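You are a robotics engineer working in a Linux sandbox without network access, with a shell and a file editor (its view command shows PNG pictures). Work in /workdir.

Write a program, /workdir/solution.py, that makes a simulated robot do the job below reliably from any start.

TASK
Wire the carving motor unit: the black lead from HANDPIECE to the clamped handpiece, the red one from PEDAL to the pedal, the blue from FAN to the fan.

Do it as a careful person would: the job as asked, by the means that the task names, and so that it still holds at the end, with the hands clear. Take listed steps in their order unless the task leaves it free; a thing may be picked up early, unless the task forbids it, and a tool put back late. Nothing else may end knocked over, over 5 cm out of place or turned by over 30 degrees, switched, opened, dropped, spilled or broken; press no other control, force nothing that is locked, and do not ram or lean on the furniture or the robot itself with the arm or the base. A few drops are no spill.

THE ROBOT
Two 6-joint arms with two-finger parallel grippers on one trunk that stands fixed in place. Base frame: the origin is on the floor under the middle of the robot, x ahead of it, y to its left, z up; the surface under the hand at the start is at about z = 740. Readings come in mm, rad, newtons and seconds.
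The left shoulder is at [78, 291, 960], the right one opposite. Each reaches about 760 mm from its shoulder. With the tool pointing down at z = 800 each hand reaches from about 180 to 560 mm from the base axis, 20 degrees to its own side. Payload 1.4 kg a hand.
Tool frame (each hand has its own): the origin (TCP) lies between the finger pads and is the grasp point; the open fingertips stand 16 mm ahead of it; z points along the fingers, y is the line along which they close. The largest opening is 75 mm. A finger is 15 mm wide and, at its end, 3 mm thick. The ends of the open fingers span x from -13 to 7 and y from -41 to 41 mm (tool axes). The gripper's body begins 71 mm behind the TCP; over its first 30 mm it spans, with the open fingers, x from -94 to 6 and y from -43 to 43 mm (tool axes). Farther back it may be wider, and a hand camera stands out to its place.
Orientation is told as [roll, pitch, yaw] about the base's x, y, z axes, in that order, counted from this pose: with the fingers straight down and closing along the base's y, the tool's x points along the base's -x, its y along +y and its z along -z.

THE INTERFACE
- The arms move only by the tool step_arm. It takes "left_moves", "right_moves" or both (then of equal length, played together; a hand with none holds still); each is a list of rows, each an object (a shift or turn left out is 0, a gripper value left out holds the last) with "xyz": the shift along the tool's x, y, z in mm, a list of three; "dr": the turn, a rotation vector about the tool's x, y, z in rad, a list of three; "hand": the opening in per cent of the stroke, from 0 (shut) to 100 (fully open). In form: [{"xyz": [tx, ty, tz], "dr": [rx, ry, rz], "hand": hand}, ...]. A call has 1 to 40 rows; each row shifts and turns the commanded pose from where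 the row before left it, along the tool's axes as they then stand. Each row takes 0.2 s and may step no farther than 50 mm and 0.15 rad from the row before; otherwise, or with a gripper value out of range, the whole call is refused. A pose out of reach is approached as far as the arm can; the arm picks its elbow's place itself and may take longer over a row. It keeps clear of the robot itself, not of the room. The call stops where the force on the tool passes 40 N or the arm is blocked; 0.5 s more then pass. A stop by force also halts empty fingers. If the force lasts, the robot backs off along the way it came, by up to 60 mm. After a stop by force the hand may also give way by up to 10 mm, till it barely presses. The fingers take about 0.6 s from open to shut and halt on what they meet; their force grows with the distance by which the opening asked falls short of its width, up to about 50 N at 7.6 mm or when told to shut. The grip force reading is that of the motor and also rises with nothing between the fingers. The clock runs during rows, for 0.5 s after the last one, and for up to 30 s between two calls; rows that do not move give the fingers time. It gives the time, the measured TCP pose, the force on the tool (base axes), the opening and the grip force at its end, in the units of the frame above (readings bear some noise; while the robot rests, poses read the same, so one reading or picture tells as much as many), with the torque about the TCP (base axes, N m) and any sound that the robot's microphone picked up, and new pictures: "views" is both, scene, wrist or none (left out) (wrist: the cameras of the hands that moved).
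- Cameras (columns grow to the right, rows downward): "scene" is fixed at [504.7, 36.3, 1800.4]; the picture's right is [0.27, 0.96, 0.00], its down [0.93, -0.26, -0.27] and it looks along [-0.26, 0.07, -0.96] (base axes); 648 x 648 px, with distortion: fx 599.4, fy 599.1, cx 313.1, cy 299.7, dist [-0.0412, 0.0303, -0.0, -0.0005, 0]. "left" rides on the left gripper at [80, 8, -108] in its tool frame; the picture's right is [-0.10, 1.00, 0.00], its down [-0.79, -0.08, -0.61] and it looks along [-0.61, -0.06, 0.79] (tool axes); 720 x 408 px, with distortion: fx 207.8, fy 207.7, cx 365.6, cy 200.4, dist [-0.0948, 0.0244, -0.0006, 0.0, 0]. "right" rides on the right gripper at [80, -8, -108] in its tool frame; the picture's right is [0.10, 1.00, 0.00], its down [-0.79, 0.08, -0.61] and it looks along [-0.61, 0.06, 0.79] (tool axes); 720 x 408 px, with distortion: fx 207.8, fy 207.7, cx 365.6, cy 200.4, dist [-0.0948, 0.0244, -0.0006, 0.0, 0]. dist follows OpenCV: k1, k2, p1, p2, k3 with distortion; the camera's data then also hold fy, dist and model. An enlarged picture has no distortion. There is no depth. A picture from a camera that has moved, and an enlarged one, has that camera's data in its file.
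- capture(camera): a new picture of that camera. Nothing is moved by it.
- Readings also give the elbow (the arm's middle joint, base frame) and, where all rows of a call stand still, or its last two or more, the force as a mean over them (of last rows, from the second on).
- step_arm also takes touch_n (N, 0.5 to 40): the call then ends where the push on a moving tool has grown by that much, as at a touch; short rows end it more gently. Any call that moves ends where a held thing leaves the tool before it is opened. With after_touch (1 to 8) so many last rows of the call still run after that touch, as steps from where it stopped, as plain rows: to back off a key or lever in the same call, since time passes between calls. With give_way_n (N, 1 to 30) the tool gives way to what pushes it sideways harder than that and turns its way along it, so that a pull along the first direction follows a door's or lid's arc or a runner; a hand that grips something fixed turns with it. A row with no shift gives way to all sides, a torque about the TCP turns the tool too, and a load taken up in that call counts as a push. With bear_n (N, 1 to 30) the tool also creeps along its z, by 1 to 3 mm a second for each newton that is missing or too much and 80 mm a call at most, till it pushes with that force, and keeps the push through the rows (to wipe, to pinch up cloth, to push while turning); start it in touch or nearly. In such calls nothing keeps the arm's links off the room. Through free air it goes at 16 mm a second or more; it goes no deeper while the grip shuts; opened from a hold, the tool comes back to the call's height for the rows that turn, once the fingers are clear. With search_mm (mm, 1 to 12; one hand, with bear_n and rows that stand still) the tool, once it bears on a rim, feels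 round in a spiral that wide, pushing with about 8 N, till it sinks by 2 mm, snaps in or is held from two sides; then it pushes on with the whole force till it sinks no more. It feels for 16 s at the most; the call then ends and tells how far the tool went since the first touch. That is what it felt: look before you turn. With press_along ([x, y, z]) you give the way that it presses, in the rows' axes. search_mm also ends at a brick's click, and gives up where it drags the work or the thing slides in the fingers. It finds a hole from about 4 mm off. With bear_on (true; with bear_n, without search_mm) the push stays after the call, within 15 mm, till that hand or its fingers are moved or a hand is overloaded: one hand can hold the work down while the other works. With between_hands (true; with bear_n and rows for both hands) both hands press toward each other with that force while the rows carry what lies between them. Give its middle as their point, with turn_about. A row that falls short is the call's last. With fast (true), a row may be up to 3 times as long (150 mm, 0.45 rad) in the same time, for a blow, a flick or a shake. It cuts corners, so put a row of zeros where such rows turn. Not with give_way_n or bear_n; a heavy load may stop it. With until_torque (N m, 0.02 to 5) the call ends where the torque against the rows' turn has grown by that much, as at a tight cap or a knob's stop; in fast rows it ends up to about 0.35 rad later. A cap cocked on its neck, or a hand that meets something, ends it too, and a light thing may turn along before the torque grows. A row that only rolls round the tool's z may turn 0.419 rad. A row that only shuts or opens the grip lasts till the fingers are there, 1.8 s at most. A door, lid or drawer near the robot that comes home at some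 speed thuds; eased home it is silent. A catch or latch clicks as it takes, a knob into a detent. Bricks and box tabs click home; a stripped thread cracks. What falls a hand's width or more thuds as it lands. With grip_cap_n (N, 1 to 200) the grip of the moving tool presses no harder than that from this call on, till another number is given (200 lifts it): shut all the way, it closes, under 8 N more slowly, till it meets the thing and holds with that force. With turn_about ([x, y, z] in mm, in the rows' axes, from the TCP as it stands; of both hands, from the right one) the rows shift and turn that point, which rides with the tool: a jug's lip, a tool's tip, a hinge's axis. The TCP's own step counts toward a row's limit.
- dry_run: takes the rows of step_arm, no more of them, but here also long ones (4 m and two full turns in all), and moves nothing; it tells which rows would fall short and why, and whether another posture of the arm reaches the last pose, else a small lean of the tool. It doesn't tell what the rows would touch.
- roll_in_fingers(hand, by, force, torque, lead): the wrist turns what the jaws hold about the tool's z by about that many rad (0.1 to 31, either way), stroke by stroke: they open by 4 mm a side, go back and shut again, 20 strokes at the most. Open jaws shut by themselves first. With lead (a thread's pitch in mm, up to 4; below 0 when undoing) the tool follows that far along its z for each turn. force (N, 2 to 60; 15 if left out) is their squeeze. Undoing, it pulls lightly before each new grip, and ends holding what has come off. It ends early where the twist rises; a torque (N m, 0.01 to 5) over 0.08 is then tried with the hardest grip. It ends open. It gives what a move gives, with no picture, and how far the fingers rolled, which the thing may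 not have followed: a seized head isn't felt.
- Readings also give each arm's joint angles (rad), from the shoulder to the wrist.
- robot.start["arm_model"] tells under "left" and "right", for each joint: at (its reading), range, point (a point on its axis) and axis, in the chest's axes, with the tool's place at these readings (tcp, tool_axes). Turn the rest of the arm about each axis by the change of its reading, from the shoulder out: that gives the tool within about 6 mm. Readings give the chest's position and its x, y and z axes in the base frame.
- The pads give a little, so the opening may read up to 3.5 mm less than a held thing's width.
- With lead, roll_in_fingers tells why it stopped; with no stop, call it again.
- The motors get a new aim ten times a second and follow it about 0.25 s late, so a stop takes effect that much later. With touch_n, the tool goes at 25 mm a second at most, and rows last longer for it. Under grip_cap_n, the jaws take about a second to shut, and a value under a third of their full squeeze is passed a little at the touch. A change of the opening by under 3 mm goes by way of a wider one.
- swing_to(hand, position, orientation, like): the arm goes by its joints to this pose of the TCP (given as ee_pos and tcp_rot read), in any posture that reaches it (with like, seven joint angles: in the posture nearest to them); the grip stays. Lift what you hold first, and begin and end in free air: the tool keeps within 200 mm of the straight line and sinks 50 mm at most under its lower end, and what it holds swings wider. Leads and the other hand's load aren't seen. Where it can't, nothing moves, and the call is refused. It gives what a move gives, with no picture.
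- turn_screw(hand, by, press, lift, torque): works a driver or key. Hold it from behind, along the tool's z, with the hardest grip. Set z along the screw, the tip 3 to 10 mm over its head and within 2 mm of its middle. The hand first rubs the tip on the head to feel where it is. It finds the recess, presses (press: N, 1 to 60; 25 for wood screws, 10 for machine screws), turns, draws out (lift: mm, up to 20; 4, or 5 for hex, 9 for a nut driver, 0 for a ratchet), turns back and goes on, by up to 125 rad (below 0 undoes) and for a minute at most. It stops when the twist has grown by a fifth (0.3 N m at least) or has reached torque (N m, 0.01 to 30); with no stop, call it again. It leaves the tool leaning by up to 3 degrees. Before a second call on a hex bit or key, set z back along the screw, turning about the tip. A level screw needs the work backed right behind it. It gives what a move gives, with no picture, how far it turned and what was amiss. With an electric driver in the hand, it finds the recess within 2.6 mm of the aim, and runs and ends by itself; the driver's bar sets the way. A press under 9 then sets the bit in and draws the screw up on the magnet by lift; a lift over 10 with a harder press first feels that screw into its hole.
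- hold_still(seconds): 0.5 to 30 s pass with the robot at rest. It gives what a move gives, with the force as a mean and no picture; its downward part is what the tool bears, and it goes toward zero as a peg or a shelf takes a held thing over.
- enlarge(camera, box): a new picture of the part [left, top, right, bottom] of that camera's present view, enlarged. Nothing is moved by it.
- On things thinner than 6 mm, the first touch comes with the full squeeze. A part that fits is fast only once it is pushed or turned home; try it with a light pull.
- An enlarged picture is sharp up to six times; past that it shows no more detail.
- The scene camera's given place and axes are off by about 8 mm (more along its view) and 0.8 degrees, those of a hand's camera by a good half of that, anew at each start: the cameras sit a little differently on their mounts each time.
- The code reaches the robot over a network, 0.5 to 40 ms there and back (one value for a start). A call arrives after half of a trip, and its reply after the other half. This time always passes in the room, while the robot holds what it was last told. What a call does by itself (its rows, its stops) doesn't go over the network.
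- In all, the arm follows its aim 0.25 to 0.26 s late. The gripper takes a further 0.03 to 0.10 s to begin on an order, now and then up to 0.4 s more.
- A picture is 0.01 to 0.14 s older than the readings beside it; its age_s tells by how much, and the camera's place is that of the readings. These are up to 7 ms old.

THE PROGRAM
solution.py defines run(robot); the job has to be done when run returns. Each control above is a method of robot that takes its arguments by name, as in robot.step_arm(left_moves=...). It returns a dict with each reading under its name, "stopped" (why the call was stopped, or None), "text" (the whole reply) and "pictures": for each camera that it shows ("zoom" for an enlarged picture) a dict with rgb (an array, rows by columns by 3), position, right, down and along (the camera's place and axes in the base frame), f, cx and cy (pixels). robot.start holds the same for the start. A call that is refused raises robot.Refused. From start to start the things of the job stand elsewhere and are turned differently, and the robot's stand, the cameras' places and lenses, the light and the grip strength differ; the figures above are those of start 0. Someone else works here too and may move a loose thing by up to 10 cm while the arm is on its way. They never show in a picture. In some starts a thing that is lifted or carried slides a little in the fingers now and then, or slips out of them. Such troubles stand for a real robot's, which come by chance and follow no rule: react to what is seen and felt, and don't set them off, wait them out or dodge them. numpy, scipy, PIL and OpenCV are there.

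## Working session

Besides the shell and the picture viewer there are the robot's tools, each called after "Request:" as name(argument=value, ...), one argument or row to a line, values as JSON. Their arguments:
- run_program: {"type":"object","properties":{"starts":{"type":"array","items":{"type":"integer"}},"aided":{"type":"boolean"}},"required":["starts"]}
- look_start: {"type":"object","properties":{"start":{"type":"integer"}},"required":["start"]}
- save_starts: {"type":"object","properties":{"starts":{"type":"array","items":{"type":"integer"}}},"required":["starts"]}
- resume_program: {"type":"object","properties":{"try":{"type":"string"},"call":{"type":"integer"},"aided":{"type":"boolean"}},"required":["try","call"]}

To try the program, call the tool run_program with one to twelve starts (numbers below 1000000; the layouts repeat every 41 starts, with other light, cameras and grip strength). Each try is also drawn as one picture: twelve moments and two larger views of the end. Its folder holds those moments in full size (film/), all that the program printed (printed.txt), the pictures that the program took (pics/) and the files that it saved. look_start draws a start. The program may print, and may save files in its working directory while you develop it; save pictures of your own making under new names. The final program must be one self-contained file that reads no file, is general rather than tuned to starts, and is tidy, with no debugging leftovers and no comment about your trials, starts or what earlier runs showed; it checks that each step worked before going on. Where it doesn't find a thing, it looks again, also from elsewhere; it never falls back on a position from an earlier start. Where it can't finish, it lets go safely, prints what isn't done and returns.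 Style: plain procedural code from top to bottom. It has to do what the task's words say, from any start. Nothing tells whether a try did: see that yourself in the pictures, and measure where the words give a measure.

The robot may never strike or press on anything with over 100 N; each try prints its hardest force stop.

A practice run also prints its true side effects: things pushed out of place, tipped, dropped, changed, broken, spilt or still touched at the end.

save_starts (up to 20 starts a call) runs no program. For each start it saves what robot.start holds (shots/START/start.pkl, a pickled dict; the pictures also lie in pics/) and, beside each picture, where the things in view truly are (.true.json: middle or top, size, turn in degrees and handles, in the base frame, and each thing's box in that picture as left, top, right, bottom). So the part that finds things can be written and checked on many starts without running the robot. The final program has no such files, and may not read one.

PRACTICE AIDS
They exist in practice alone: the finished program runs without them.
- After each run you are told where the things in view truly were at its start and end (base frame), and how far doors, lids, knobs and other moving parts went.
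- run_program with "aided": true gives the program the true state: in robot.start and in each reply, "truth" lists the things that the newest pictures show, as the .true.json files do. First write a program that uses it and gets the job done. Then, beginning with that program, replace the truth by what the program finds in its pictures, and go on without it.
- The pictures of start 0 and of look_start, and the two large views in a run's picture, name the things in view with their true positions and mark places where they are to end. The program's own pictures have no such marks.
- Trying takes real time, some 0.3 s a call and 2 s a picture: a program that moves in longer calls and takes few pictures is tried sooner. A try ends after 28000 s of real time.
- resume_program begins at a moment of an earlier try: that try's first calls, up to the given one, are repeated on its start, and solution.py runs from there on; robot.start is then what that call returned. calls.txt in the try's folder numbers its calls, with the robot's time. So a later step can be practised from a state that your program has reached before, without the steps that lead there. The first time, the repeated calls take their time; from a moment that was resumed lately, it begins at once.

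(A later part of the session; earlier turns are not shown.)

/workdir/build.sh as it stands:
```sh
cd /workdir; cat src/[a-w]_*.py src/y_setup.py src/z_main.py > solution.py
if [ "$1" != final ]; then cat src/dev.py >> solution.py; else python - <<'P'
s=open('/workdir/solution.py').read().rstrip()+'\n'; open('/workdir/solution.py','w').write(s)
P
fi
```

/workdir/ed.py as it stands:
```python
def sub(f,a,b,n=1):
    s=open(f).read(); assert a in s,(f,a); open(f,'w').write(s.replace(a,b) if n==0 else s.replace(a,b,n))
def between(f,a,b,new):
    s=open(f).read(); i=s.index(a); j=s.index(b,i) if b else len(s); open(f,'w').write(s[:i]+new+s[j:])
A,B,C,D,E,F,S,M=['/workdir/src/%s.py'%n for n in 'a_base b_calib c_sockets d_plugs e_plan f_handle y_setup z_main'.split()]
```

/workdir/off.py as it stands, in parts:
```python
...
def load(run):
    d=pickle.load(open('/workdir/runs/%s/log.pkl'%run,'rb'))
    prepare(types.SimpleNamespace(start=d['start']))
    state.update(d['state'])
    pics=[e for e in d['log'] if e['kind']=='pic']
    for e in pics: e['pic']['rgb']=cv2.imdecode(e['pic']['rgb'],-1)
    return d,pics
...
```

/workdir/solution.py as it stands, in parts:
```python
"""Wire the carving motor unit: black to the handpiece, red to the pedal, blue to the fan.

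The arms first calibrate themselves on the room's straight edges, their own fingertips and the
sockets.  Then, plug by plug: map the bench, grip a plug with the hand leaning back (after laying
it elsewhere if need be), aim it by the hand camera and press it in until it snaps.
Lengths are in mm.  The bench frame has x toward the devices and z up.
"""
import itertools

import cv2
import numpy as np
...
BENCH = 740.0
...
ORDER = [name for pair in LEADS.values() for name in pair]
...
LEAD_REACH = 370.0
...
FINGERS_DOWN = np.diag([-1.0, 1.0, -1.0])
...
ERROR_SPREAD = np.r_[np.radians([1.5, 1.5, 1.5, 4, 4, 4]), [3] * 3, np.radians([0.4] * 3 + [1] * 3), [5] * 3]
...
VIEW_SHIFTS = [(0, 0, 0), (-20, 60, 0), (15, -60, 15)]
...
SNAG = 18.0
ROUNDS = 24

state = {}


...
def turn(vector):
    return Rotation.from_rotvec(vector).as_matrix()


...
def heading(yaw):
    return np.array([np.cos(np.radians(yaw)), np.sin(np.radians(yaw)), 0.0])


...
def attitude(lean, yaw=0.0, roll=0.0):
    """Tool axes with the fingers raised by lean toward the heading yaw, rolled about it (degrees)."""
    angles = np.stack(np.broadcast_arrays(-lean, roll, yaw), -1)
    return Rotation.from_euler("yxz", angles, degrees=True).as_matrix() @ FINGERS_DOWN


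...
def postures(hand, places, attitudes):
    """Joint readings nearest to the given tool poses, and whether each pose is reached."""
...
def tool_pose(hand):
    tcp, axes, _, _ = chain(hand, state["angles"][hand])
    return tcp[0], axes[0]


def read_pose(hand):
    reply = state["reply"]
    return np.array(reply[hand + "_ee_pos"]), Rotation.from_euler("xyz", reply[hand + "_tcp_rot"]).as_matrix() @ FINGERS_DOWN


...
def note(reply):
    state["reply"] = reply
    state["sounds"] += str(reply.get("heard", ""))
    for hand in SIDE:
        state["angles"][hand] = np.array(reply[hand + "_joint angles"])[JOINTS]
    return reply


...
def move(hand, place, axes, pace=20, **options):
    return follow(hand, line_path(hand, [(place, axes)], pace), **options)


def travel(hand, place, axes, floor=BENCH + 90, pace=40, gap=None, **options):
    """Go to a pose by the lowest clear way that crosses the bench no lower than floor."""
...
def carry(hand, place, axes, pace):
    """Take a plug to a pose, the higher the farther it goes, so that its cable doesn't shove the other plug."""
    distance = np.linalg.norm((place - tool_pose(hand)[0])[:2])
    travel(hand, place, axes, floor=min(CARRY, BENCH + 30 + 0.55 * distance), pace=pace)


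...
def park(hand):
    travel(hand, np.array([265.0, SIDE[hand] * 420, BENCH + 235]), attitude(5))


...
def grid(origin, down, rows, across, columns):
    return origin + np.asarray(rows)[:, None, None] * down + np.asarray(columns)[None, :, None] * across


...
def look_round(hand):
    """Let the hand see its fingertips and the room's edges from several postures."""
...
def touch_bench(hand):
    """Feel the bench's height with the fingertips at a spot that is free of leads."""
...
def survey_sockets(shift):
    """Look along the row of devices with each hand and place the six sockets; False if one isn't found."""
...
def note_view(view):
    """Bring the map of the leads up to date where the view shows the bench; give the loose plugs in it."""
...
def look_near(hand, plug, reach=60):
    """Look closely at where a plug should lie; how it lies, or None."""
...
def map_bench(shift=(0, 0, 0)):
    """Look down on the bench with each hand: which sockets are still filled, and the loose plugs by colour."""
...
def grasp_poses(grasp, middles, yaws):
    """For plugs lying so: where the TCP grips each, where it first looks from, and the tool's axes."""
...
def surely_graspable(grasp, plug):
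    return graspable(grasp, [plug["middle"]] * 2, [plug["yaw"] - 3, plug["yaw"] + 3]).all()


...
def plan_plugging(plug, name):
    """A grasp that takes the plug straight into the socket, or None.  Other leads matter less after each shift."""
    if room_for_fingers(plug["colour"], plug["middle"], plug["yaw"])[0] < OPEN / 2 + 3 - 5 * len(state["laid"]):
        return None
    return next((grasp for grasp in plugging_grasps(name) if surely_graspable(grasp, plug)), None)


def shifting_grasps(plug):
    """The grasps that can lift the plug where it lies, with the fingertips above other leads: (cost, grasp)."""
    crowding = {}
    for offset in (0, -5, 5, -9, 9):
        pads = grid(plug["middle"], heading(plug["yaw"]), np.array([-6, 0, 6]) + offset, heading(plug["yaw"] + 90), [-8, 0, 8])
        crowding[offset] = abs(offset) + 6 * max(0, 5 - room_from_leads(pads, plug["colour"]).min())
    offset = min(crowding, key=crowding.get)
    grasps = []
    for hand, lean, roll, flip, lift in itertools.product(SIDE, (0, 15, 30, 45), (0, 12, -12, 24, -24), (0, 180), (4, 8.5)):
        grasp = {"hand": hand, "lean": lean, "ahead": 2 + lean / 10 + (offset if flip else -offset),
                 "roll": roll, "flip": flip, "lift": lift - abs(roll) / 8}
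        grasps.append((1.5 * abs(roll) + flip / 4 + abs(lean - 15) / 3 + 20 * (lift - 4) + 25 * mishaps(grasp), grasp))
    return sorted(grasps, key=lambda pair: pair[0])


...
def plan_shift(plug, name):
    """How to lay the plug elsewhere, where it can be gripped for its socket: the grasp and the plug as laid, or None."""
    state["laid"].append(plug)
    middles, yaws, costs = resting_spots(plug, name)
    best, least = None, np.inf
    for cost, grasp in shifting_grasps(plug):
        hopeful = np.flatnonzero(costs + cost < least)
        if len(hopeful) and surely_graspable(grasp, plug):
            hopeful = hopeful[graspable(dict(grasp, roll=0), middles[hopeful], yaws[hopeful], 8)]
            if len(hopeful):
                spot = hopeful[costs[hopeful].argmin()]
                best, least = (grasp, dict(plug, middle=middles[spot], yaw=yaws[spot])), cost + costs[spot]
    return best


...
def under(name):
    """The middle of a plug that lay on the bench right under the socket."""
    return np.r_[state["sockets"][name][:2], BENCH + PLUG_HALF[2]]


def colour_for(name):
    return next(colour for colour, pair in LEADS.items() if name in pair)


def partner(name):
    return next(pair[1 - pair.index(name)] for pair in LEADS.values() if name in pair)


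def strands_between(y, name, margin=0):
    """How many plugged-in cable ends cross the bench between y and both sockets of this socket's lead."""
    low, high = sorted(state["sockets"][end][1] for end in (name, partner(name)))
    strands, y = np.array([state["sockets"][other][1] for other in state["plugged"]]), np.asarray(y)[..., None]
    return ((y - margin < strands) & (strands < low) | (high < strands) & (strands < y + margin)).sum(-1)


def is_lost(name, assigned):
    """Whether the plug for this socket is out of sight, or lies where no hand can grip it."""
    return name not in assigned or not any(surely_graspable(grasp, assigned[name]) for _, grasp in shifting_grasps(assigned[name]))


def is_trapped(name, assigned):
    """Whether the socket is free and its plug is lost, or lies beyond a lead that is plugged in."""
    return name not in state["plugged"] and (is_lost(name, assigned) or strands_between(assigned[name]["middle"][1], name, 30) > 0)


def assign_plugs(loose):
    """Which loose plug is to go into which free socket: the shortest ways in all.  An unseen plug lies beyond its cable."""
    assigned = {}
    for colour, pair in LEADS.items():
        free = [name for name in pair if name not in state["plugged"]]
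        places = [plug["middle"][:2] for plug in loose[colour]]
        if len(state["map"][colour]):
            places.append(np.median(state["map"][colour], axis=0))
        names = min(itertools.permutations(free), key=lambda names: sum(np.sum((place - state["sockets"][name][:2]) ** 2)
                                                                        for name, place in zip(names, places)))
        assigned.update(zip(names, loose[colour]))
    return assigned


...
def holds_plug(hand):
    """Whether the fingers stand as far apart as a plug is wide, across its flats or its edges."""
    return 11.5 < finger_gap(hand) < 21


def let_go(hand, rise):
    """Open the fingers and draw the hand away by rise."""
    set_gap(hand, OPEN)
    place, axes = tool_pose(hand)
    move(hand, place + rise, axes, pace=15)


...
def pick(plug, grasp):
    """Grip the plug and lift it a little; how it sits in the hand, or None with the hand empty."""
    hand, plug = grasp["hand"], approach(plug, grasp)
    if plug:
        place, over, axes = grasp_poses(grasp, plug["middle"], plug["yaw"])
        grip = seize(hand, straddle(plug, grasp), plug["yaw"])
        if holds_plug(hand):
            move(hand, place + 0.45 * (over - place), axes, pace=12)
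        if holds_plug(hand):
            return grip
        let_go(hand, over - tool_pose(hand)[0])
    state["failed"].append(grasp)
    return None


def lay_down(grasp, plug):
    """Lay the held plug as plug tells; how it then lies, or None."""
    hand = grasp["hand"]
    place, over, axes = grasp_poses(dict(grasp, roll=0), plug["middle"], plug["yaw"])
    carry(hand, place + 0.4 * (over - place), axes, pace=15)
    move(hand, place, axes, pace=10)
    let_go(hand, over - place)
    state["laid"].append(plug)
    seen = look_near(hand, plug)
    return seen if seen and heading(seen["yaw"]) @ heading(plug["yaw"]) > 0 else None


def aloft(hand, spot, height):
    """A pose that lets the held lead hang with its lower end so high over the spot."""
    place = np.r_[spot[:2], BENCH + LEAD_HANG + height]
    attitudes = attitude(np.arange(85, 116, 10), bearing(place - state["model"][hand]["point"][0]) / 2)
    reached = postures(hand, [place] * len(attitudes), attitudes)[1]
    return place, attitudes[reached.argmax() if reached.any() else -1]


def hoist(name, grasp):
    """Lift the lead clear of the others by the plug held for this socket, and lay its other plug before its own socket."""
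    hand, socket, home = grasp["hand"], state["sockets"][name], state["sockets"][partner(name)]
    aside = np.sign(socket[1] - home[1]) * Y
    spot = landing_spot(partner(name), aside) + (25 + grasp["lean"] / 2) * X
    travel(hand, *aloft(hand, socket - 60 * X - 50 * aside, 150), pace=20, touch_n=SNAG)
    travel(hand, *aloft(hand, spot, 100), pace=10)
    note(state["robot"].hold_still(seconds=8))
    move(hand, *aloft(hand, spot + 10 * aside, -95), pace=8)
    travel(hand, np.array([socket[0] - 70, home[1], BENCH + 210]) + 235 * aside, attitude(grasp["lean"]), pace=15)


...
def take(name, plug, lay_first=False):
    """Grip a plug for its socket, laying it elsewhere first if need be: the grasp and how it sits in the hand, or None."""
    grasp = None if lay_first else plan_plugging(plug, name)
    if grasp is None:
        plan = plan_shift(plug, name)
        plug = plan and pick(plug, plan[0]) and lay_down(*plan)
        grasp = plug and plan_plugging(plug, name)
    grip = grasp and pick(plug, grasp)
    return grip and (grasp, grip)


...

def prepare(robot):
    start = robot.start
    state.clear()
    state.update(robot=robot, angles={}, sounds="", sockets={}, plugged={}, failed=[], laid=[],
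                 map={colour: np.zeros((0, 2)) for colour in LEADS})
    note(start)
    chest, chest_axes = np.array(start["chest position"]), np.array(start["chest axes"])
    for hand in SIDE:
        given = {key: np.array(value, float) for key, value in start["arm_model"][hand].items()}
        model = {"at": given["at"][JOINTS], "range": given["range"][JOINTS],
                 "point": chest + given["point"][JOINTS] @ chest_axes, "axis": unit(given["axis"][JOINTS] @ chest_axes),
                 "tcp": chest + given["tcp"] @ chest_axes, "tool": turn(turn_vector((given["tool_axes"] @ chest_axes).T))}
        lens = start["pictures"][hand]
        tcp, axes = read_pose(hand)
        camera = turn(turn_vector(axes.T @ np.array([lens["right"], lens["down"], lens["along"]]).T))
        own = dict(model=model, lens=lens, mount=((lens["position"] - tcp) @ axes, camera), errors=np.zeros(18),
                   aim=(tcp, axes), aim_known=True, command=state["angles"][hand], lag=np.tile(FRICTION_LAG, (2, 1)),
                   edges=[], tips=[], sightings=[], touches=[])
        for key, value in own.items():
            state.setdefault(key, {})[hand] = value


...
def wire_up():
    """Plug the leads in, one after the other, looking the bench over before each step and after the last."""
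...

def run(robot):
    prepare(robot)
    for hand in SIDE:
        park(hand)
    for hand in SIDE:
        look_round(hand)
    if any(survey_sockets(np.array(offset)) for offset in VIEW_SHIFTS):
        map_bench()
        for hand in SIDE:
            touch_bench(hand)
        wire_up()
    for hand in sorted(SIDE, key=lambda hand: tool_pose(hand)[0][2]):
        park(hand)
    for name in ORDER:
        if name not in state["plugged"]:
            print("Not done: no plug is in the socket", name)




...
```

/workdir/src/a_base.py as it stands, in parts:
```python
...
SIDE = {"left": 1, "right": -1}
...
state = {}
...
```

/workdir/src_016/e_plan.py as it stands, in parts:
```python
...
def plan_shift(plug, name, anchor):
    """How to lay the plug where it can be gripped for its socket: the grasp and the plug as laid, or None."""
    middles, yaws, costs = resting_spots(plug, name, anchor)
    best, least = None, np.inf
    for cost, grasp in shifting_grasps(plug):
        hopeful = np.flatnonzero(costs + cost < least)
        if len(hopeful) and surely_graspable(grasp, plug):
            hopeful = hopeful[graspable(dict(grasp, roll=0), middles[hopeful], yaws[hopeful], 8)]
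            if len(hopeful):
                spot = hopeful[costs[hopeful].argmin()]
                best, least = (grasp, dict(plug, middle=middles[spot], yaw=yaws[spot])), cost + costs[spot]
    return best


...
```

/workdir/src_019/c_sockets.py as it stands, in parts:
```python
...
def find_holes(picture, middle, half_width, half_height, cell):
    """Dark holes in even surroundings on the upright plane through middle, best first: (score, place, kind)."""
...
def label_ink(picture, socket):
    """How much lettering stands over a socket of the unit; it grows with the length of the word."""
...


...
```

```bash
cd /workdir && grep -n "left the tool" runs/*/trace.txt | cut -c1-220; for f in 016_start19 018_start6 019_start47; do grep -n -B6 -A3 thud runs/$f/trace.txt | cut -c1-170 | grep -v "joints allow a turn about the tool's z of: .[-0-9., ]*.\"\]"; echo; done
```

```text
runs/012_start12/trace.txt:261:   #384 899.1 ['stopped in row 6 (left hand): the held thing left the tool; the commanded pose is now the measured one']
630-#532 t=872 set_gap(right) -> 28.10
631-      pose ([271.8 119.1 758.9], att[-45.  -1.  80.]) tip z 2.5
633-#534 t=874 look_near(right) -> None
634-      true [206.0, 163.0, 748.0] 94 err None
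635:   #535 878.6 ["right joints allow a turn about the tool's z of: [1.222, -3.142]", 'heard: thud, thud, thud, thud']
637-#538 t=881 map_bench() -> {black:(),red:({colour:red,score:0.82,middle:[ 365.5 -272.6  747.5],yaw:-42.00}, {colour:red,score:0.80,middle:[349.5  76.4 747.5],yaw:22.50

101-   #204 350.1 ['stopped in row 7 (right hand): the force on the tool passed its limit at 40 N (the readings are from after the stop); the commanded pose is now the me
102-#204 t=350 straddle() -> [ 387.4 -166.8  745.2]
103-#205 t=351 set_gap(right) -> 14.20
104-      pose ([ 371.8 -175.2  757.7], att[-44.  -0.  19.]) tip z 1.2
105-#206 t=353 pick() -> ([-5.  0. 20.], [-0.7  0.   0.7])
106-      grasp ['right', 44, 15, 0, 0, 0]
107:   #207 356.2 ['heard: thud']
108-#210 t=358 sight_socket(right, PEDAL) -> [ 460.7 -118.6  780.6]
109-#212 t=364 line_up(right) -> 0.74
110-      true tip [-10.5   0.    2. ] 92 model [-5.6 -0.9  1.6]

108-#242 t=375 set_gap(left) -> 14.20
109-      pose ([356.5 243.6 757.6], att[-48.   0.  66.]) tip z 1.6
110-#243 t=377 pick() -> ([-2.7 -0.  19.3], [-0.7  0.   0.7])
111-      grasp ['left', 48, 15, 0, 0, 0]
112-#245 t=385 draw_out(left, fan) -> None
113-      pose ([ 402.2  190.  1042.2], att[-47.   1.  -0.]) tip z 286.0
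114:   #246 388.2 ['heard: thud']
115-#249 t=390 sight_socket(left, fan) -> [474.7 188.2 772.5]
116-#250 t=394 line_up(left) -> 0.63
117-      true tip [-7.5  1.   1. ] 92 model [-7.8  1.6  1.1]
```

```bash
cd /workdir && python - <<'P'
import pickle, glob, re
for r in sorted(glob.glob('runs/0[123]*_start*')):
    try: T=open(r+'/trace.txt').read()
    except: continue
    if 'pop' not in T: continue
    L=pickle.load(open(r+'/log.pkl','rb'))['log']
    for e in L:
        if e['kind']=='call' and 'pop' in str(e['reply'].get('heard','')):
            print(r, e['n'], e['reply']['heard'], e.get('stack'))
P
```

```text
runs/016_start10 228 pop ['shift', 'lay_down', 'travel', 'follow', 'command', '<genexpr>', 'step']
runs/025_start101 225 pop ['unplug', 'seize', 'move', 'follow', 'command', '<genexpr>', 'step']
runs/025_start42 190 pop ['unplug', 'seize', 'move', 'follow', 'command', '<genexpr>', 'step']
runs/025_start45 212 pop ['unplug', 'seize', 'move', 'follow', 'command', '<genexpr>', 'step']
runs/025_start53 193 pop ['unplug', 'seize', 'move', 'follow', 'command', '<genexpr>', 'step']
runs/025_start56 193 pop ['unplug', 'seize', 'move', 'follow', 'command', '<genexpr>', 'step']
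runs/025_start57 184 pop ['unplug', 'seize', 'move', 'follow', 'command', '<genexpr>', 'step']
runs/025_start57 220 pop ['unplug', 'seize', 'move', 'follow', 'command', '<genexpr>', 'step']
runs/025_start57 262 pop ['unplug', 'seize', 'move', 'follow', 'command', '<genexpr>', 'step']
runs/025_start57 298 pop ['unplug', 'seize', 'move', 'follow', 'command', '<genexpr>', 'step']
runs/025_start87 181 pop ['unplug', 'seize', 'move', 'follow', 'command', '<genexpr>', 'step']
runs/025_start88 187 pop ['unplug', 'seize', 'move', 'follow', 'command', '<genexpr>', 'step']
runs/025_start88 224 pop ['unplug', 'seize', 'move', 'follow', 'command', '<genexpr>', 'step']
runs/025_start88 260 pop ['unplug', 'seize', 'move', 'follow', 'command', '<genexpr>', 'step']
runs/025_start88 296 pop ['unplug', 'seize', 'move', 'follow', 'command', '<genexpr>', 'step']
runs/025_start88 332 pop ['unplug', 'seize', 'move', 'follow', 'command', '<genexpr>', 'step']
runs/025_start88 390 pop ['unplug', 'seize', 'move', 'follow', 'command', '<genexpr>', 'step']
runs/025_start99 225 pop ['unplug', 'seize', 'move', 'follow', 'command', '<genexpr>', 'step']
runs/025_start99 262 pop ['unplug', 'seize', 'move', 'follow', 'command', '<genexpr>', 'step']
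```

```bash
cd /workdir && cat nud.py | head -30; python - <<'P'
import pickle, glob, numpy as np, collections
moved=collections.defaultdict(list)
first=True
for r in sorted(glob.glob('runs/0[23]*_start*')+glob.glob('runs/01[789]_start*')):
    try: d=pickle.load(open(r+'/log.pkl','rb'))
    except: continue
    pos=collections.defaultdict(list)
    if first: 
        first=False
        for t in d['start']['truth']: print({k:v for k,v in t.items() if k!='box'})
    for e in d['log']:
        if e['kind']=='pic':
            names=[t['name'] for t in e['truth'] or []]
            for t in e['truth'] or []:
                if 'centre' in t and 'plug' not in t['name'] and 'lead' not in t['name']: pos[t['name']].append(t['centre'])
    for k,v in pos.items(): moved[k].append(int(np.ptp(np.array(v),axis=0).max()))
for k,v in moved.items(): print(k, len(v), sorted(v)[-6:])
P
```

```text
import re,glob,sys,numpy as np
pat=r'middle:\[\s*(\S+)\s+(\S+)\s+\S+\s*\],yaw:([-\d.]+)'
for f in sorted(sum([glob.glob('runs/%s_*/trace.txt'%a) for a in sys.argv[1:]],[])):
    L=open(f).read().split('\n'); plan=None
    for l in L:
        if 'next_socket' in l: name=l.split()[-1]; plan=None
        if 'plan_shift' in l and re.search(pat,l): plan=np.array(re.search(pat,l).groups(),float); picked=False; n=l.split()[0]
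        if plan is None: continue
        if ' pick(' in l:
            picked='None' not in l
            if not picked: print(f[5:-10],n,name,'pick failed'); plan=None
        if 'look_near' in l:
            m=re.search(pat,l); v=m and np.array(m.groups(),float)
            if not picked: a=v
            else:
                h=np.radians(a[2]); R=np.array([[np.cos(h),np.sin(h),0],[-np.sin(h),np.cos(h),0],[0,0,1]])
                print(f[5:-10].replace('_start','.'),n,name,a.astype(int),'plan',(R@(plan-a)).astype(int),'got',m and (R@(v-a)).astype(int)); plan=None
{'name': 'red lead', 'centre': [308.0, -14.0, 743.0], 'corners': [[289.0, -220.0, 747.0], [289.0, -220.0, 747.0], [327.0, 192.0, 747.0], [327.0, 192.0, 747.0]], 'top_z': 747.0}
{'name': 'red plug', 'centre': [330.0, 215.0, 747.0], 'size': [15.0, 15.0, 50.0], 'yaw': -1.0, 'tilt': 90, 'foot_top_z': [740.0, 755.0]}
{'name': 'red plug', 'centre': [287.0, -243.0, 747.0], 'size': [15.0, 15.0, 50.0], 'yaw': 16.0, 'tilt': 90, 'foot_top_z': [740.0, 755.0]}
{'name': 'blue lead', 'centre': [368.0, 225.0, 743.0], 'corners': [[317.0, 426.0, 747.0], [419.0, 24.0, 748.0], [419.0, 24.0, 748.0], [317.0, 426.0, 747.0]], 'top_z': 748.0}
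{'name': 'blue plug', 'centre': [312.0, 448.0, 747.0], 'size': [15.0, 15.0, 50.0], 'yaw': 104.0, 'tilt': 90, 'foot_top_z': [740.0, 755.0]}
{'name': 'blue plug', 'centre': [425.0, 2.0, 748.0], 'size': [15.0, 15.0, 50.0], 'yaw': -75.0, 'tilt': 90, 'foot_top_z': [740.0, 755.0]}
{'name': 'black lead', 'centre': [406.0, -18.0, 743.0], 'corners': [[396.0, -225.0, 747.0], [396.0, -225.0, 747.0], [419.0, 189.0, 747.0], [419.0, 189.0, 747.0]], 'top_z': 747.0}
{'name': 'black plug', 'centre': [420.0, 211.0, 747.0], 'size': [15.0, 15.0, 50.0], 'yaw': 97.0, 'tilt': 90, 'foot_top_z': [740.0, 755.0]}
{'name': 'black plug', 'centre': [395.0, -248.0, 747.0], 'size': [15.0, 15.0, 50.0], 'yaw': 79.0, 'tilt': 90, 'foot_top_z': [740.0, 755.0]}
{'name': 'carving motor unit', 'centre': [521.0, 110.0, 800.0], 'size': [230.0, 125.0, 120.0], 'yaw': -90.0, 'tilt': 0, 'foot_top_z': [740.0, 860.0]}
{'name': 'clamped handpiece', 'centre': [504.0, -100.0, 772.0], 'size': [75.0, 159.0, 65.0], 'yaw': -90.0, 'tilt': 0, 'foot_top_z': [740.0, 805.0]}
{'name': 'dust fan', 'centre': [529.0, 370.0, 837.0], 'size': [150.0, 110.0, 194.0], 'yaw': -90.0, 'tilt': 0, 'foot_top_z': [740.0, 934.0]}
{'name': 'speed pedal', 'centre': [516.0, -240.0, 765.0], 'size': [90.0, 135.0, 50.0], 'yaw': -90.0, 'tilt': 0, 'foot_top_z': [740.0, 790.0]}
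carving motor unit 48 [1, 1, 1, 1, 1, 1]
pierced panel 45 [90, 90, 90, 90, 90, 90]
lantern post 34 [46, 46, 46, 46, 46, 46]
dust fan 48 [1, 1, 1, 1, 1, 1]
clamped handpiece 48 [1, 1, 1, 2, 2, 2]
gold ball burr 48 [0, 0, 0, 0, 0, 2]
blue taper burr 48 [0, 0, 0, 0, 0, 1]
ribbed lock ring 48 [0, 0, 0, 0, 0, 0]
burr block 48 [0, 0, 0, 0, 1, 1]
speed pedal 48 [2, 2, 2, 2, 2, 3]
collet spindle 40 [0, 0, 0, 0, 0, 0]
nose tip 30 [0, 0, 0, 0, 0, 0]
drive coupling 16 [0, 0, 0, 0, 0, 0]
post block 11 [0, 0, 0, 0, 0, 0]
carving tool leaflet 8 [0, 0, 0, 0, 0, 2]
panel block 2 [0, 0]
```

```bash
cd /workdir && cat off.py; cat > t35.py <<'P'
exec(open('off.py').read())
for r in sorted(glob.glob('runs/0[23]*_start*')+glob.glob('runs/01[789]_start*')):
    try: d=pickle.load(open(r+'/log.pkl','rb'))
    except: continue
    state.update(d['state'])
    ink={n:[] for n in ('FAN','PEDAL','HANDPIECE')}
    for e in d['log']:
        if e['kind']=='pic' and e['by']=='survey_sockets':
            p=dict(e['pic']); p['rgb']=cv2.imdecode(p['rgb'],1)
            for n in ink:
                if any(s[0]==n and np.allclose(s[1],p['angles']) for s in state['sightings'][p['hand']]):
                    h=find_holes(p,state['sockets'][n],8,8,0.5)
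                    if h: ink[n].append(round(100*label_ink(p,h[0][1])))
    print(r[5:], *ink.values(), {n[0]:sum(s[0]==n for h in SIDE for s in state['sightings'][h]) for n in ('handpiece','pedal','fan')})
P
python t35.py
```

```text
import pickle,types,time,sys,glob,copy
_parts=sorted(glob.glob('/workdir/src/[a-w]_*.py'))+['/workdir/src/y_setup.py']
for _f in _parts: exec(compile(open(_f).read(),_f,'exec'))
np.set_printoptions(precision=1,suppress=True,linewidth=200)
LAY={0:(521,110),1:(521,-40),2:(571,160),3:(571,110),4:(571,-40),5:(521,10),6:(521,-40),7:(521,60),8:(521,10),9:(571,110),10:(621,-40),11:(521,-40),12:(621,160),13:(521,110),14:(621,160),15:(521,110),16:(571,160),17:(471,110),18:(571,110),19:(471,110)}
def true_sockets(s):
    x0,y0=LAY[s%41]
    return {k:np.array(v,float) for k,v in dict(HANDPIECE=(x0-62.5,y0,780),PEDAL=(x0-62.5,y0-78,780),FAN=(x0-62.5,y0+78,780),handpiece=(x0-96.5,y0-210,785),pedal=(x0-72.5,y0-350,764),fan=(x0-47.5,y0+225,772)).items()}
def load(run):
    d=pickle.load(open('/workdir/runs/%s/log.pkl'%run,'rb'))
    prepare(types.SimpleNamespace(start=d['start']))
    state.update(d['state'])
    pics=[e for e in d['log'] if e['kind']=='pic']
    for e in pics: e['pic']['rgb']=cv2.imdecode(e['pic']['rgb'],-1)
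    return d,pics
def save(ims,cols=1,name='/workdir/tmp/m.png',scale=1):
    ims=[np.clip(np.dstack([i]*3) if i.ndim==2 else i,0,255).astype(np.uint8) for i in ims]
    h=max(i.shape[0] for i in ims)+2;w=max(i.shape[1] for i in ims)+2
    M=np.zeros((h*((len(ims)+cols-1)//cols),w*cols,3),np.uint8)
    for k,i in enumerate(ims): M[k//cols*h:k//cols*h+i.shape[0],k%cols*w:k%cols*w+i.shape[1]]=i
    if scale!=1: M=cv2.resize(M,None,fx=scale,fy=scale,interpolation=cv2.INTER_AREA if scale<1 else cv2.INTER_NEAREST)
    cv2.imwrite(name,M[...,::-1])
def true_plugs(truth):
    return [(t['name'].split()[0],np.array(t['centre'])) for t in truth if t['name'].endswith('plug')]
def paint(view,pic,plugs=()):
    c=sample(pic,view['points'])[0]*(0.35+0.4*view['wood']+0.25*view['shown'])[...,None]
    c[view['red']]=(255,0,0);c[view['blue']]=(0,80,255);c[view['black']]=(0,160,0)
    c=np.ascontiguousarray(c)
    for p in plugs:
        px=lambda q:tuple(((q-view['points'][0,0])[1::-1]/view['cell']).round().astype(int).tolist())
        cv2.line(c,px(p['middle']),px(p['middle']+25*heading(p['yaw'])),(255,255,255),1); cv2.circle(c,px(p['middle']),2,(255,255,255),-1)
    return c[::-1,::-1]
017_start0 [34, 35, 35, 37] [60, 60, 62, 62] [98, 99, 98, 97] {'h': 4, 'p': 5, 'f': 4}
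017_start1 [37, 37, 36, 36] [62, 59, 61, 61] [98, 94, 99, 98] {'h': 3, 'p': 3, 'f': 6}
017_start10 [38, 36, 37, 37, 37] [62, 62, 62, 62, 62] [98, 97, 97, 96, 98] {'h': 6, 'p': 4, 'f': 6}
017_start14 [36, 36, 35, 36] [61, 61, 62, 61, 59] [96, 95, 88, 99] {'h': 7, 'p': 6, 'f': 4}
017_start17 [35, 34, 35] [57, 58, 60] [96, 97, 98] {'h': 4, 'p': 4, 'f': 4}
017_start19 [35, 36, 35] [60, 60, 59] [98, 98, 98] {'h': 4, 'p': 4, 'f': 4}
017_start4 [37, 36, 37, 36] [62, 61, 60, 61] [98, 97, 99, 98, 64] {'h': 5, 'p': 4, 'f': 6}
017_start8 [36, 36, 35] [60, 59, 59] [98, 98, 97, 98] {'h': 4, 'p': 3, 'f': 5}
018_start12 [36, 36, 37, 37] [62, 62, 62, 62, 62] [95, 92, 90, 91] {'h': 7, 'p': 6, 'f': 4}
018_start2 [36, 36, 36] [60, 61, 62, 61] [95, 95, 91, 91] {'h': 6, 'p': 6, 'f': 4}
018_start3 [36, 36, 36, 37] [60, 60, 61, 61] [99, 99, 98, 96, 97] {'h': 6, 'p': 6, 'f': 3}
018_start5 [37, 36, 37, 36] [60, 60, 59] [98, 98, 100, 100] {'h': 5, 'p': 4, 'f': 3}
018_start58 [36, 36, 36] [60, 61, 61] [98, 98, 98] {'h': 4, 'p': 3, 'f': 3}
018_start6 [36, 36, 37, 37] [60, 60, 61, 80] [98, 97, 97, 99] {'h': 5, 'p': 4, 'f': 7}
018_start60 [35, 35, 35] [58, 59, 59] [98, 98, 98] {'h': 4, 'p': 5, 'f': 3}
018_start7 [36, 36, 36, 35] [60, 60, 59, 61] [100, 98, 98, 98] {'h': 6, 'p': 3, 'f': 5}
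019_start11 [36, 36, 37, 37] [60, 60, 59, 60] [98, 99, 99, 98] {'h': 4, 'p': 4, 'f': 5}
019_start13 [35, 35, 36, 37] [60, 60, 61, 61] [98, 98, 100, 99] {'h': 5, 'p': 5, 'f': 3}
019_start15 [37, 36, 37, 36] [61, 61, 59, 59] [99, 98, 98, 97] {'h': 5, 'p': 4, 'f': 4}
019_start16 [37, 37, 36, 37] [61, 61, 62, 61, 60] [98, 98, 98, 93] {'h': 6, 'p': 6, 'f': 4}
019_start18 [36, 37, 36, 37] [60, 60, 61, 61] [100, 98, 98, 98, 67] {'h': 6, 'p': 6, 'f': 3}
019_start46 [36, 36, 37, 36] [60, 60, 59] [100, 100, 98, 98] {'h': 4, 'p': 4, 'f': 5}
019_start47 [36, 36, 36, 36] [61, 60, 60, 80] [97, 99, 98, 100] {'h': 4, 'p': 3, 'f': 6}
019_start9 [37, 36, 36, 37] [62, 61, 61, 61] [98, 96, 96, 96, 94] {'h': 6, 'p': 6, 'f': 3}
025_start101 [40, 36, 37] [59, 59, 59] [99, 98, 98] {'h': 4, 'p': 5, 'f': 4}
025_start42 [36, 36, 37, 37] [61, 59, 59, 61] [99, 98, 100, 99] {'h': 3, 'p': 6, 'f': 6}
025_start45 [36, 35, 37, 37] [60, 60, 60, 61] [99, 98, 98, 98, 89] {'h': 5, 'p': 6, 'f': 5}
025_start49 [35, 34, 37] [60, 62, 61] [98, 97, 96, 97] {'h': 4, 'p': 4, 'f': 5}
025_start51 [36, 35, 35, 36, 35] [59, 59, 60, 62, 61] [90, 82, 100, 98, 98] {'h': 6, 'p': 4, 'f': 5}
025_start53 [37, 37, 35, 37] [62, 61, 62, 62, 62] [100, 100, 100, 96] {'h': 6, 'p': 8, 'f': 3}
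025_start55 [36, 38, 35, 37] [62, 60, 61, 62, 61] [100, 99, 99, 97] {'h': 7, 'p': 5, 'f': 4}
025_start56 [35, 36, 35, 35] [60, 60, 61, 60] [99, 99, 98, 95] {'h': 5, 'p': 5, 'f': 4}
025_start57 [36, 36, 36, 37] [61, 61, 62, 59, 60] [97, 97, 93, 98] {'h': 6, 'p': 11, 'f': 3}
025_start87 [37, 37, 37, 37] [62, 60, 61] [98, 97, 100, 98] {'h': 5, 'p': 6, 'f': 4}
025_start88 [36, 36, 36, 37] [60, 60, 60, 61] [98, 98, 98, 98] {'h': 5, 'p': 12, 'f': 5}
025_start99 [35, 36, 35] [60, 60, 60] [98, 98, 97] {'h': 4, 'p': 6, 'f': 2}
030_start128 [36, 36, 37, 37] [61, 60, 60] [98, 98, 98, 98] {'h': 4, 'p': 4, 'f': 5}
030_start129 [35, 35, 36, 37] [59, 60, 60, 60] [97, 99, 99, 98] {'h': 4, 'p': 3, 'f': 6}
030_start140 [36, 36, 36] [61, 61, 59] [98, 98, 95] {'h': 4, 'p': 4, 'f': 3}
030_start142 [35, 34, 35] [59, 59, 60] [98, 96, 98] {'h': 4, 'p': 4, 'f': 3}
030_start83 [36, 35, 36, 36] [60, 60, 60, 61] [99, 93, 99, 98] {'h': 4, 'p': 4, 'f': 6}
030_start86 [36, 36, 36, 37] [61, 60, 60, 61] [98, 98, 100, 98, 99] {'h': 5, 'p': 4, 'f': 6}
030_start90 [37, 36, 37] [61, 61, 61] [98, 99, 97, 96] {'h': 4, 'p': 4, 'f': 4}
030_start92 [37, 36, 37, 37, 37] [60, 60, 62, 61] [98, 95, 98, 97, 98] {'h': 6, 'p': 3, 'f': 6}
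030_start94 [37, 36, 36, 37] [62, 62, 62, 61, 62] [96, 96, 89, 98] {'h': 7, 'p': 6, 'f': 4}
030_start96 [36, 35, 35, 37] [61, 61, 57, 61, 59] [91, 85, 78, 93] {'h': 7, 'p': 6, 'f': 3}
030_start97 [35, 36, 36, 36] [60, 60, 61, 60] [100, 98, 98, 98] {'h': 4, 'p': 4, 'f': 4}
030_start98 [36, 36, 36, 37] [60, 61, 61, 62, 61] [99, 100, 98, 98] {'h': 6, 'p': 6, 'f': 4}
```

```bash
cd /workdir && cp -r src src_030 && python - <<'P'
exec(open('ed.py').read())
between(A,'"""Wire','import itertools','''"""Wire the carving motor unit: black to the handpiece, red to the pedal, blue to the fan.

The arms first calibrate themselves on the room's straight edges, their own fingertips and the
sockets.  Then, lead by lead: grip one plug, hoist the lead clear of the others and lay its far
plug before the socket it is meant for.  Each plug is gripped with the hand leaning back (after
laying it elsewhere if need be), aimed by the hand's camera, pressed in until it snaps and tried
with a light pull.  The bench is looked over before each plug and after the last.
Lengths are in mm.  The bench frame has x toward the devices and z up.
"""
''')
sub(A,'ROUNDS = 24','ROUNDS = 30')
between(F,'def lay_down','def aloft','''def lay_down(grasp, plug, grip):
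    """Lay the held plug as plug tells; how it then lies, or None."""
    hand = grasp["hand"]
    place, over, axes = grasp_poses(dict(grasp, roll=0), plug["middle"], plug["yaw"])
    place[2] = max(place[2], (plug["middle"] - axes @ grip[0])[2])
    carry(hand, place + 0.4 * (over - place), axes, pace=15)
    move(hand, place, axes, pace=10)
    let_go(hand, over - place)
    state["laid"].append(plug)
    seen = look_near(hand, plug)
    return seen if seen and heading(seen["yaw"]) @ heading(plug["yaw"]) > 0 else None


''')
sub(F,'''    travel(hand, *aloft(hand, spot, 100), pace=10)
    note(state["robot"].hold_still(seconds=8))
''','''    if not holds_plug(hand):
        return
    travel(hand, *aloft(hand, spot, 100), pace=10)
    # The hanging plug has to stop swinging before it is set down.
    note(state["robot"].hold_still(seconds=8))
''')
sub(F,'''        plug = plan and pick(plug, plan[0]) and lay_down(*plan)
''','''        grip = plan and pick(plug, plan[0])
        plug = grip and lay_down(*plan, grip)
''')
sub(F,'''    state["failed"].append(grasp)
    below =''','''    if not holds_plug(grasp["hand"]):
        let_go(grasp["hand"], -15 * X)
        return
    state["failed"].append(grasp)
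    below =''')
sub(F,'yaw=yaws[spot]))\n','yaw=yaws[spot]), grip)\n')
between(M,'def run(robot)',None,'''def get_bearings():
    """Calibrate the arms, and find the sockets and the bench; False if a socket can't be found."""
    for hand in SIDE:
        park(hand)
    for hand in SIDE:
        look_round(hand)
    if not any(survey_sockets(np.array(shift)) for shift in VIEW_SHIFTS):
        return False
    map_bench()
    for hand in SIDE:
        touch_bench(hand)
    return True


def withdraw():
    """Put down what is still held and take both hands clear, the lower one first."""
    for hand in sorted(SIDE, key=lambda hand: tool_pose(hand)[0][2]):
        if holds_plug(hand):
            travel(hand, under("HANDPIECE") + [-90, 0, 20], attitude(30), pace=15)
            let_go(hand, 60 * Z)
        park(hand)


def run(robot):
    prepare(robot)
    try:
        if get_bearings():
            wire_up()
        else:
            print("The six sockets were not all found.")
    except robot.Refused as refusal:
        print("The robot refused a call:", refusal)
    withdraw()
    for name in ORDER:
        if name not in state["plugged"]:
            print(f"Not done: the {colour_for(name)} lead is not in the socket {name}.")
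''')
P
sh build.sh final; python - <<'P'
import ast,re
s=open('/workdir/solution.py').read(); t=ast.parse(s)
names=[n.name for n in t.body if isinstance(n,ast.FunctionDef)]
for n in t.body:
    if isinstance(n,ast.Assign):
        for x in ast.walk(n.targets[0]):
            if isinstance(x,ast.Name): names.append(x.id)
    if isinstance(n,(ast.Import,ast.ImportFrom)): names+=[a.asname or a.name for a in n.names]
print([n for n in names if len(re.findall(r'\b%s\b'%n,s))<2])
for f in ast.walk(t):
    if isinstance(f,ast.FunctionDef):
        st={x.id for x in ast.walk(f) if isinstance(x,ast.Name) and isinstance(x.ctx,ast.Store)}|{a.arg for a in f.args.args}
        ld={x.id for x in ast.walk(f) if isinstance(x,ast.Name) and isinstance(x.ctx,ast.Load)}
        if st-ld-{'_'}: print(f.name, st-ld-{'_'})
L=s.split('\n'); print(len(L), [sum(len(l)>k for l in L) for k in (110,120,130,140)])
for i,l in enumerate(L):
    if len(l)>120: print(i+1,len(l),l.strip()[:150])
P
```

```text
[]
1340 [75, 25, 3, 0]
143 125 return np.array(reply[hand + "_ee_pos"]), Rotation.from_euler("xyz", reply[hand + "_tcp_rot"]).as_matrix() @ FINGERS_DOWN
215 123 """What the hands keep clear of: the robot's shelf, the devices, and the plugs in them with their raised cable ends."""
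240 124 state["aim"][each], state["command"][each], state["aim_known"][each] = read_pose(each), state["angles"][each], False
290 124 return postures(hand, places[leg] * (1 - share) + places[leg + 1] * share, turn(spins[leg] * share) @ attitudes[leg])[0]
381 121 matrix = np.array([[picture["f"], 0, picture["cx"]], [0, picture.get("fy", picture["f"]), picture["cy"]], [0, 0, 1]])
506 122 values = np.concatenate([state["errors"][hand] / ERROR_SPREAD for hand in SIDE] + list(state["sockets"].values()))
528 127 spots = grid(BENCH * Z, X, np.arange(low[0] + 30, high[0], 15), Y, np.arange(low[1] + 40, high[1] - 40, 20)).reshape(-1, 3)
677 138 red, green, blue = (tint * (cv2.blur(weight, window)[..., None] + 0.02) / (cv2.blur(tint * weight, window) + 0.02)).transpose(2, 0, 1)
810 127 plugs += [dict(plug, score=plug["score"] - abs(plug["middle"][1] - view["eye"][1]) / 2000) for plug in note_view(view)]
856 121 return sum(failed["hand"] == grasp["hand"] and abs(failed["lean"] - grasp["lean"]) < 4 for failed in state["failed"])
890 127 pads = grid(plug["middle"], heading(plug["yaw"]), np.array([-6, 0, 6]) + offset, heading(plug["yaw"] + 90), [-8, 0, 8])
894 124 for hand, lean, roll, flip, lift in itertools.product(SIDE, (0, 15, 30, 45), (0, 12, -12, 24, -24), (0, 180), (4, 8.5)):
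904 129 [-140, -110, -85, -65, -45, -22, 0, 22, 45, 65, 85, 110, 140], np.arange(-120, 121, 15))
907 121 # The springy cable trails behind a plug that is drawn aside; pushed back, it bows and turns the plug to the devices.
926 123 costs += 2 * np.maximum(0, np.linalg.norm(middles - state["sockets"][partner(name)] + 40 * X, axis=1) - LEAD_REACH)
932 121 """How to lay the plug elsewhere, where it can be gripped for its socket: the grasp and the plug as laid, or None."""
977 131 return name not in assigned or not any(surely_graspable(grasp, assigned[name]) for _, grasp in shifting_grasps(assigned[name]))
982 131 return name not in state["plugged"] and (is_lost(name, assigned) or strands_between(assigned[name]["middle"][1], name, 30) > 0)
986 124 """Which loose plug is to go into which free socket: the shortest ways in all.  An unseen plug lies beyond its cable."""
993 121 names = min(itertools.permutations(free), key=lambda names: sum(np.sum((place - state["sockets"][name][:2]) ** 2)
1028 127 if np.linalg.norm(plug["middle"] - expected["middle"]) < 15 and heading(plug["yaw"]) @ heading(expected["yaw"]) > 0.96:
1100 123 """Lift the lead clear of the others by the plug held for this socket, and lay its other plug before its own socket."""
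1218 123 """Grip a plug for its socket, laying it elsewhere first if need be: the grasp and how it sits in the hand, or None."""
1256 122 "tcp": chest + given["tcp"] @ chest_axes, "tool": turn(turn_vector((given["tool_axes"] @ chest_axes).T))}
1272 123 return (1500 * is_trapped(name, assigned) + 500 * (plan_plugging(assigned[name], name) is None) + 300 * tries[name]
```

```bash
cd /workdir && python - <<'P'
exec(open('ed.py').read())
sub(A,'''    reply = state["reply"]
    return np.array(reply[hand + "_ee_pos"]), Rotation.from_euler("xyz", reply[hand + "_tcp_rot"]).as_matrix() @ FINGERS_DOWN
''','''    place, angles = state["reply"][hand + "_ee_pos"], state["reply"][hand + "_tcp_rot"]
    return np.array(place), Rotation.from_euler("xyz", angles).as_matrix() @ FINGERS_DOWN
''')
sub(A,"the robot's shelf, the devices, and the plugs in them with their raised cable ends.","the robot's shelf, the devices, and the plugs in them with their cable ends.")
sub(A,'''        state["aim"][each], state["command"][each], state["aim_known"][each] = read_pose(each), state["angles"][each], False
''','''        state["aim"][each], state["aim_known"][each] = read_pose(each), False
        state["command"][each] = state["angles"][each]
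''')
sub(A,'''    return postures(hand, places[leg] * (1 - share) + places[leg + 1] * share, turn(spins[leg] * share) @ attitudes[leg])[0]
''','''    between = places[leg] * (1 - share) + places[leg + 1] * share
    return postures(hand, between, turn(spins[leg] * share) @ attitudes[leg])[0]
''')
sub(A,'''    matrix = np.array([[picture["f"], 0, picture["cx"]], [0, picture.get("fy", picture["f"]), picture["cy"]], [0, 0, 1]])
''','''    fx, fy = picture["f"], picture.get("fy", picture["f"])
    matrix = np.array([[fx, 0, picture["cx"]], [0, fy, picture["cy"]], [0, 0, 1]])
''')
sub(A,'state = {}\n','# All that the program has learnt so far; prepare() lists it.\nstate = {}\n')
sub(B,'''        values = np.concatenate([state["errors"][hand] / ERROR_SPREAD for hand in SIDE] + list(state["sockets"].values()))
''','''        values = np.concatenate([state["errors"][hand] / ERROR_SPREAD for hand in SIDE] + [*state["sockets"].values()])
''')
sub(B,'''    spots = grid(BENCH * Z, X, np.arange(low[0] + 30, high[0], 15), Y, np.arange(low[1] + 40, high[1] - 40, 20)).reshape(-1, 3)
''','''    xs, ys = np.arange(low[0] + 30, high[0], 15), np.arange(low[1] + 40, high[1] - 40, 20)
    spots = grid(BENCH * Z, X, xs, Y, ys).reshape(-1, 3)
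''')
sub(D,'''    red, green, blue = (tint * (cv2.blur(weight, window)[..., None] + 0.02) / (cv2.blur(tint * weight, window) + 0.02)).transpose(2, 0, 1)
''','''    wood_tint = (cv2.blur(tint * weight, window) + 0.02) / (cv2.blur(weight, window)[..., None] + 0.02)
    red, green, blue = (tint / wood_tint).transpose(2, 0, 1)
''')
sub(D,'''        plugs += [dict(plug, score=plug["score"] - abs(plug["middle"][1] - view["eye"][1]) / 2000) for plug in note_view(view)]
''','''        plugs += [dict(plug, score=plug["score"] - abs(plug["middle"][1] - view["eye"][1]) / 2000)
                  for plug in note_view(view)]
''')
sub(E,'''    return sum(failed["hand"] == grasp["hand"] and abs(failed["lean"] - grasp["lean"]) < 4 for failed in state["failed"])
''','''    return sum(other["hand"] == grasp["hand"] and abs(other["lean"] - grasp["lean"]) < 4 for other in state["failed"])
''')
sub(E,'''    crowding = {}
''','''    along, across, crowding = heading(plug["yaw"]), heading(plug["yaw"] + 90), {}
''')
sub(E,'heading(plug["yaw"]), np.array([-6, 0, 6]) + offset, heading(plug["yaw"] + 90), [-8, 0, 8])','along, np.array([-6, 0, 6]) + offset, across, [-8, 0, 8])')
sub(E,'''    grasps = []
    for hand, lean, roll, flip, lift in itertools.product(SIDE, (0, 15, 30, 45), (0, 12, -12, 24, -24), (0, 180), (4, 8.5)):
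''','''    grasps = []
    choices = itertools.product(SIDE, (0, 15, 30, 45), (0, 12, -12, 24, -24), (0, 180), (4, 8.5))
    for hand, lean, roll, flip, lift in choices:
''')
sub(E,'110, 140], np.arange(-120, 121, 15))','110, 140],\n                                         np.arange(-120, 121, 15))')
sub(E,'behind a plug that is drawn aside; pushed back','behind a plug drawn aside; pushed back')
sub(E,'''        costs += 2 * np.maximum(0, np.linalg.norm(middles - state["sockets"][partner(name)] + 40 * X, axis=1) - LEAD_REACH)
''','''        spans = np.linalg.norm(middles - state["sockets"][partner(name)] + 40 * X, axis=1)
        costs += 2 * np.maximum(0, spans - LEAD_REACH)
''')
sub(E,'How to lay the plug elsewhere, where it can be gripped','How to lay the plug where it can be gripped')
sub(E,'''    return name not in assigned or not any(surely_graspable(grasp, assigned[name]) for _, grasp in shifting_grasps(assigned[name]))
''','''    plug = assigned.get(name)
    return plug is None or not any(surely_graspable(grasp, plug) for _, grasp in shifting_grasps(plug))
''')
between(E,'def is_trapped','def assign_plugs','''def is_trapped(name, assigned):
    """Whether the plug for this socket is lost, or lies beyond a lead that is plugged in."""
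    return is_lost(name, assigned) or strands_between(assigned[name]["middle"][1], name, 30) > 0


''')
sub(E,'"""Which loose plug is to go into which free socket: the shortest ways in all.  An unseen plug lies beyond its cable."""','"""Which loose plug is for which free socket: the shortest ways in all.  Its cable stands in for an unseen plug."""')
sub(E,'''        names = min(itertools.permutations(free), key=lambda names: sum(np.sum((place - state["sockets"][name][:2]) ** 2)
                                                                        for name, place in zip(names, places)))
''','''        orders = list(itertools.permutations(free))
        ways = [sum(np.sum((place - state["sockets"][name][:2]) ** 2) for name, place in zip(names, places))
                for names in orders]
''')
sub(E,'assigned.update(zip(names, loose[colour]))','assigned.update(zip(orders[np.argmin(ways)], loose[colour]))')
sub(F,'''        if np.linalg.norm(plug["middle"] - expected["middle"]) < 15 and heading(plug["yaw"]) @ heading(expected["yaw"]) > 0.96:
''','''        off = np.linalg.norm(plug["middle"] - expected["middle"])
        if off < 15 and heading(plug["yaw"]) @ heading(expected["yaw"]) > 0.96:
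''')
sub(F,'Lift the lead clear of the others by the plug held for this socket, and lay its other plug before its own socket.','Lift the lead clear of the others by the plug held for this socket; lay its other plug before its own socket.')
sub(F,'Grip a plug for its socket, laying it elsewhere first if need be: the grasp and how it sits in the hand, or None.','Grip a plug for its socket, laying it elsewhere first if need be: the grasp and how it is held, or None.')
sub(S,'''                 "tcp": chest + given["tcp"] @ chest_axes, "tool":''','''                 "tcp": chest + given["tcp"] @ chest_axes,
                 "tool":''')
sub(S,'def prepare(robot):\n','''# ---------------------------------------------------------------- the job

def prepare(robot):
    """Begin with each arm as its model tells, and nothing known of the bench."""
''')
sub(M,'''        return (1500 * is_trapped(name, assigned) + 500 * (plan_plugging(assigned[name], name) is None) + 300 * tries[name]
                + abs(''','''        return (1500 * is_trapped(name, assigned) + 500 * (plan_plugging(assigned[name], name) is None)
                + 300 * tries[name] + abs(''')
P
sh build.sh final; awk 'length>120 {print FILENAME": "FNR": "length}' solution.py; python -c "import solution"; sh build.sh
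```

```text
(no output)
```

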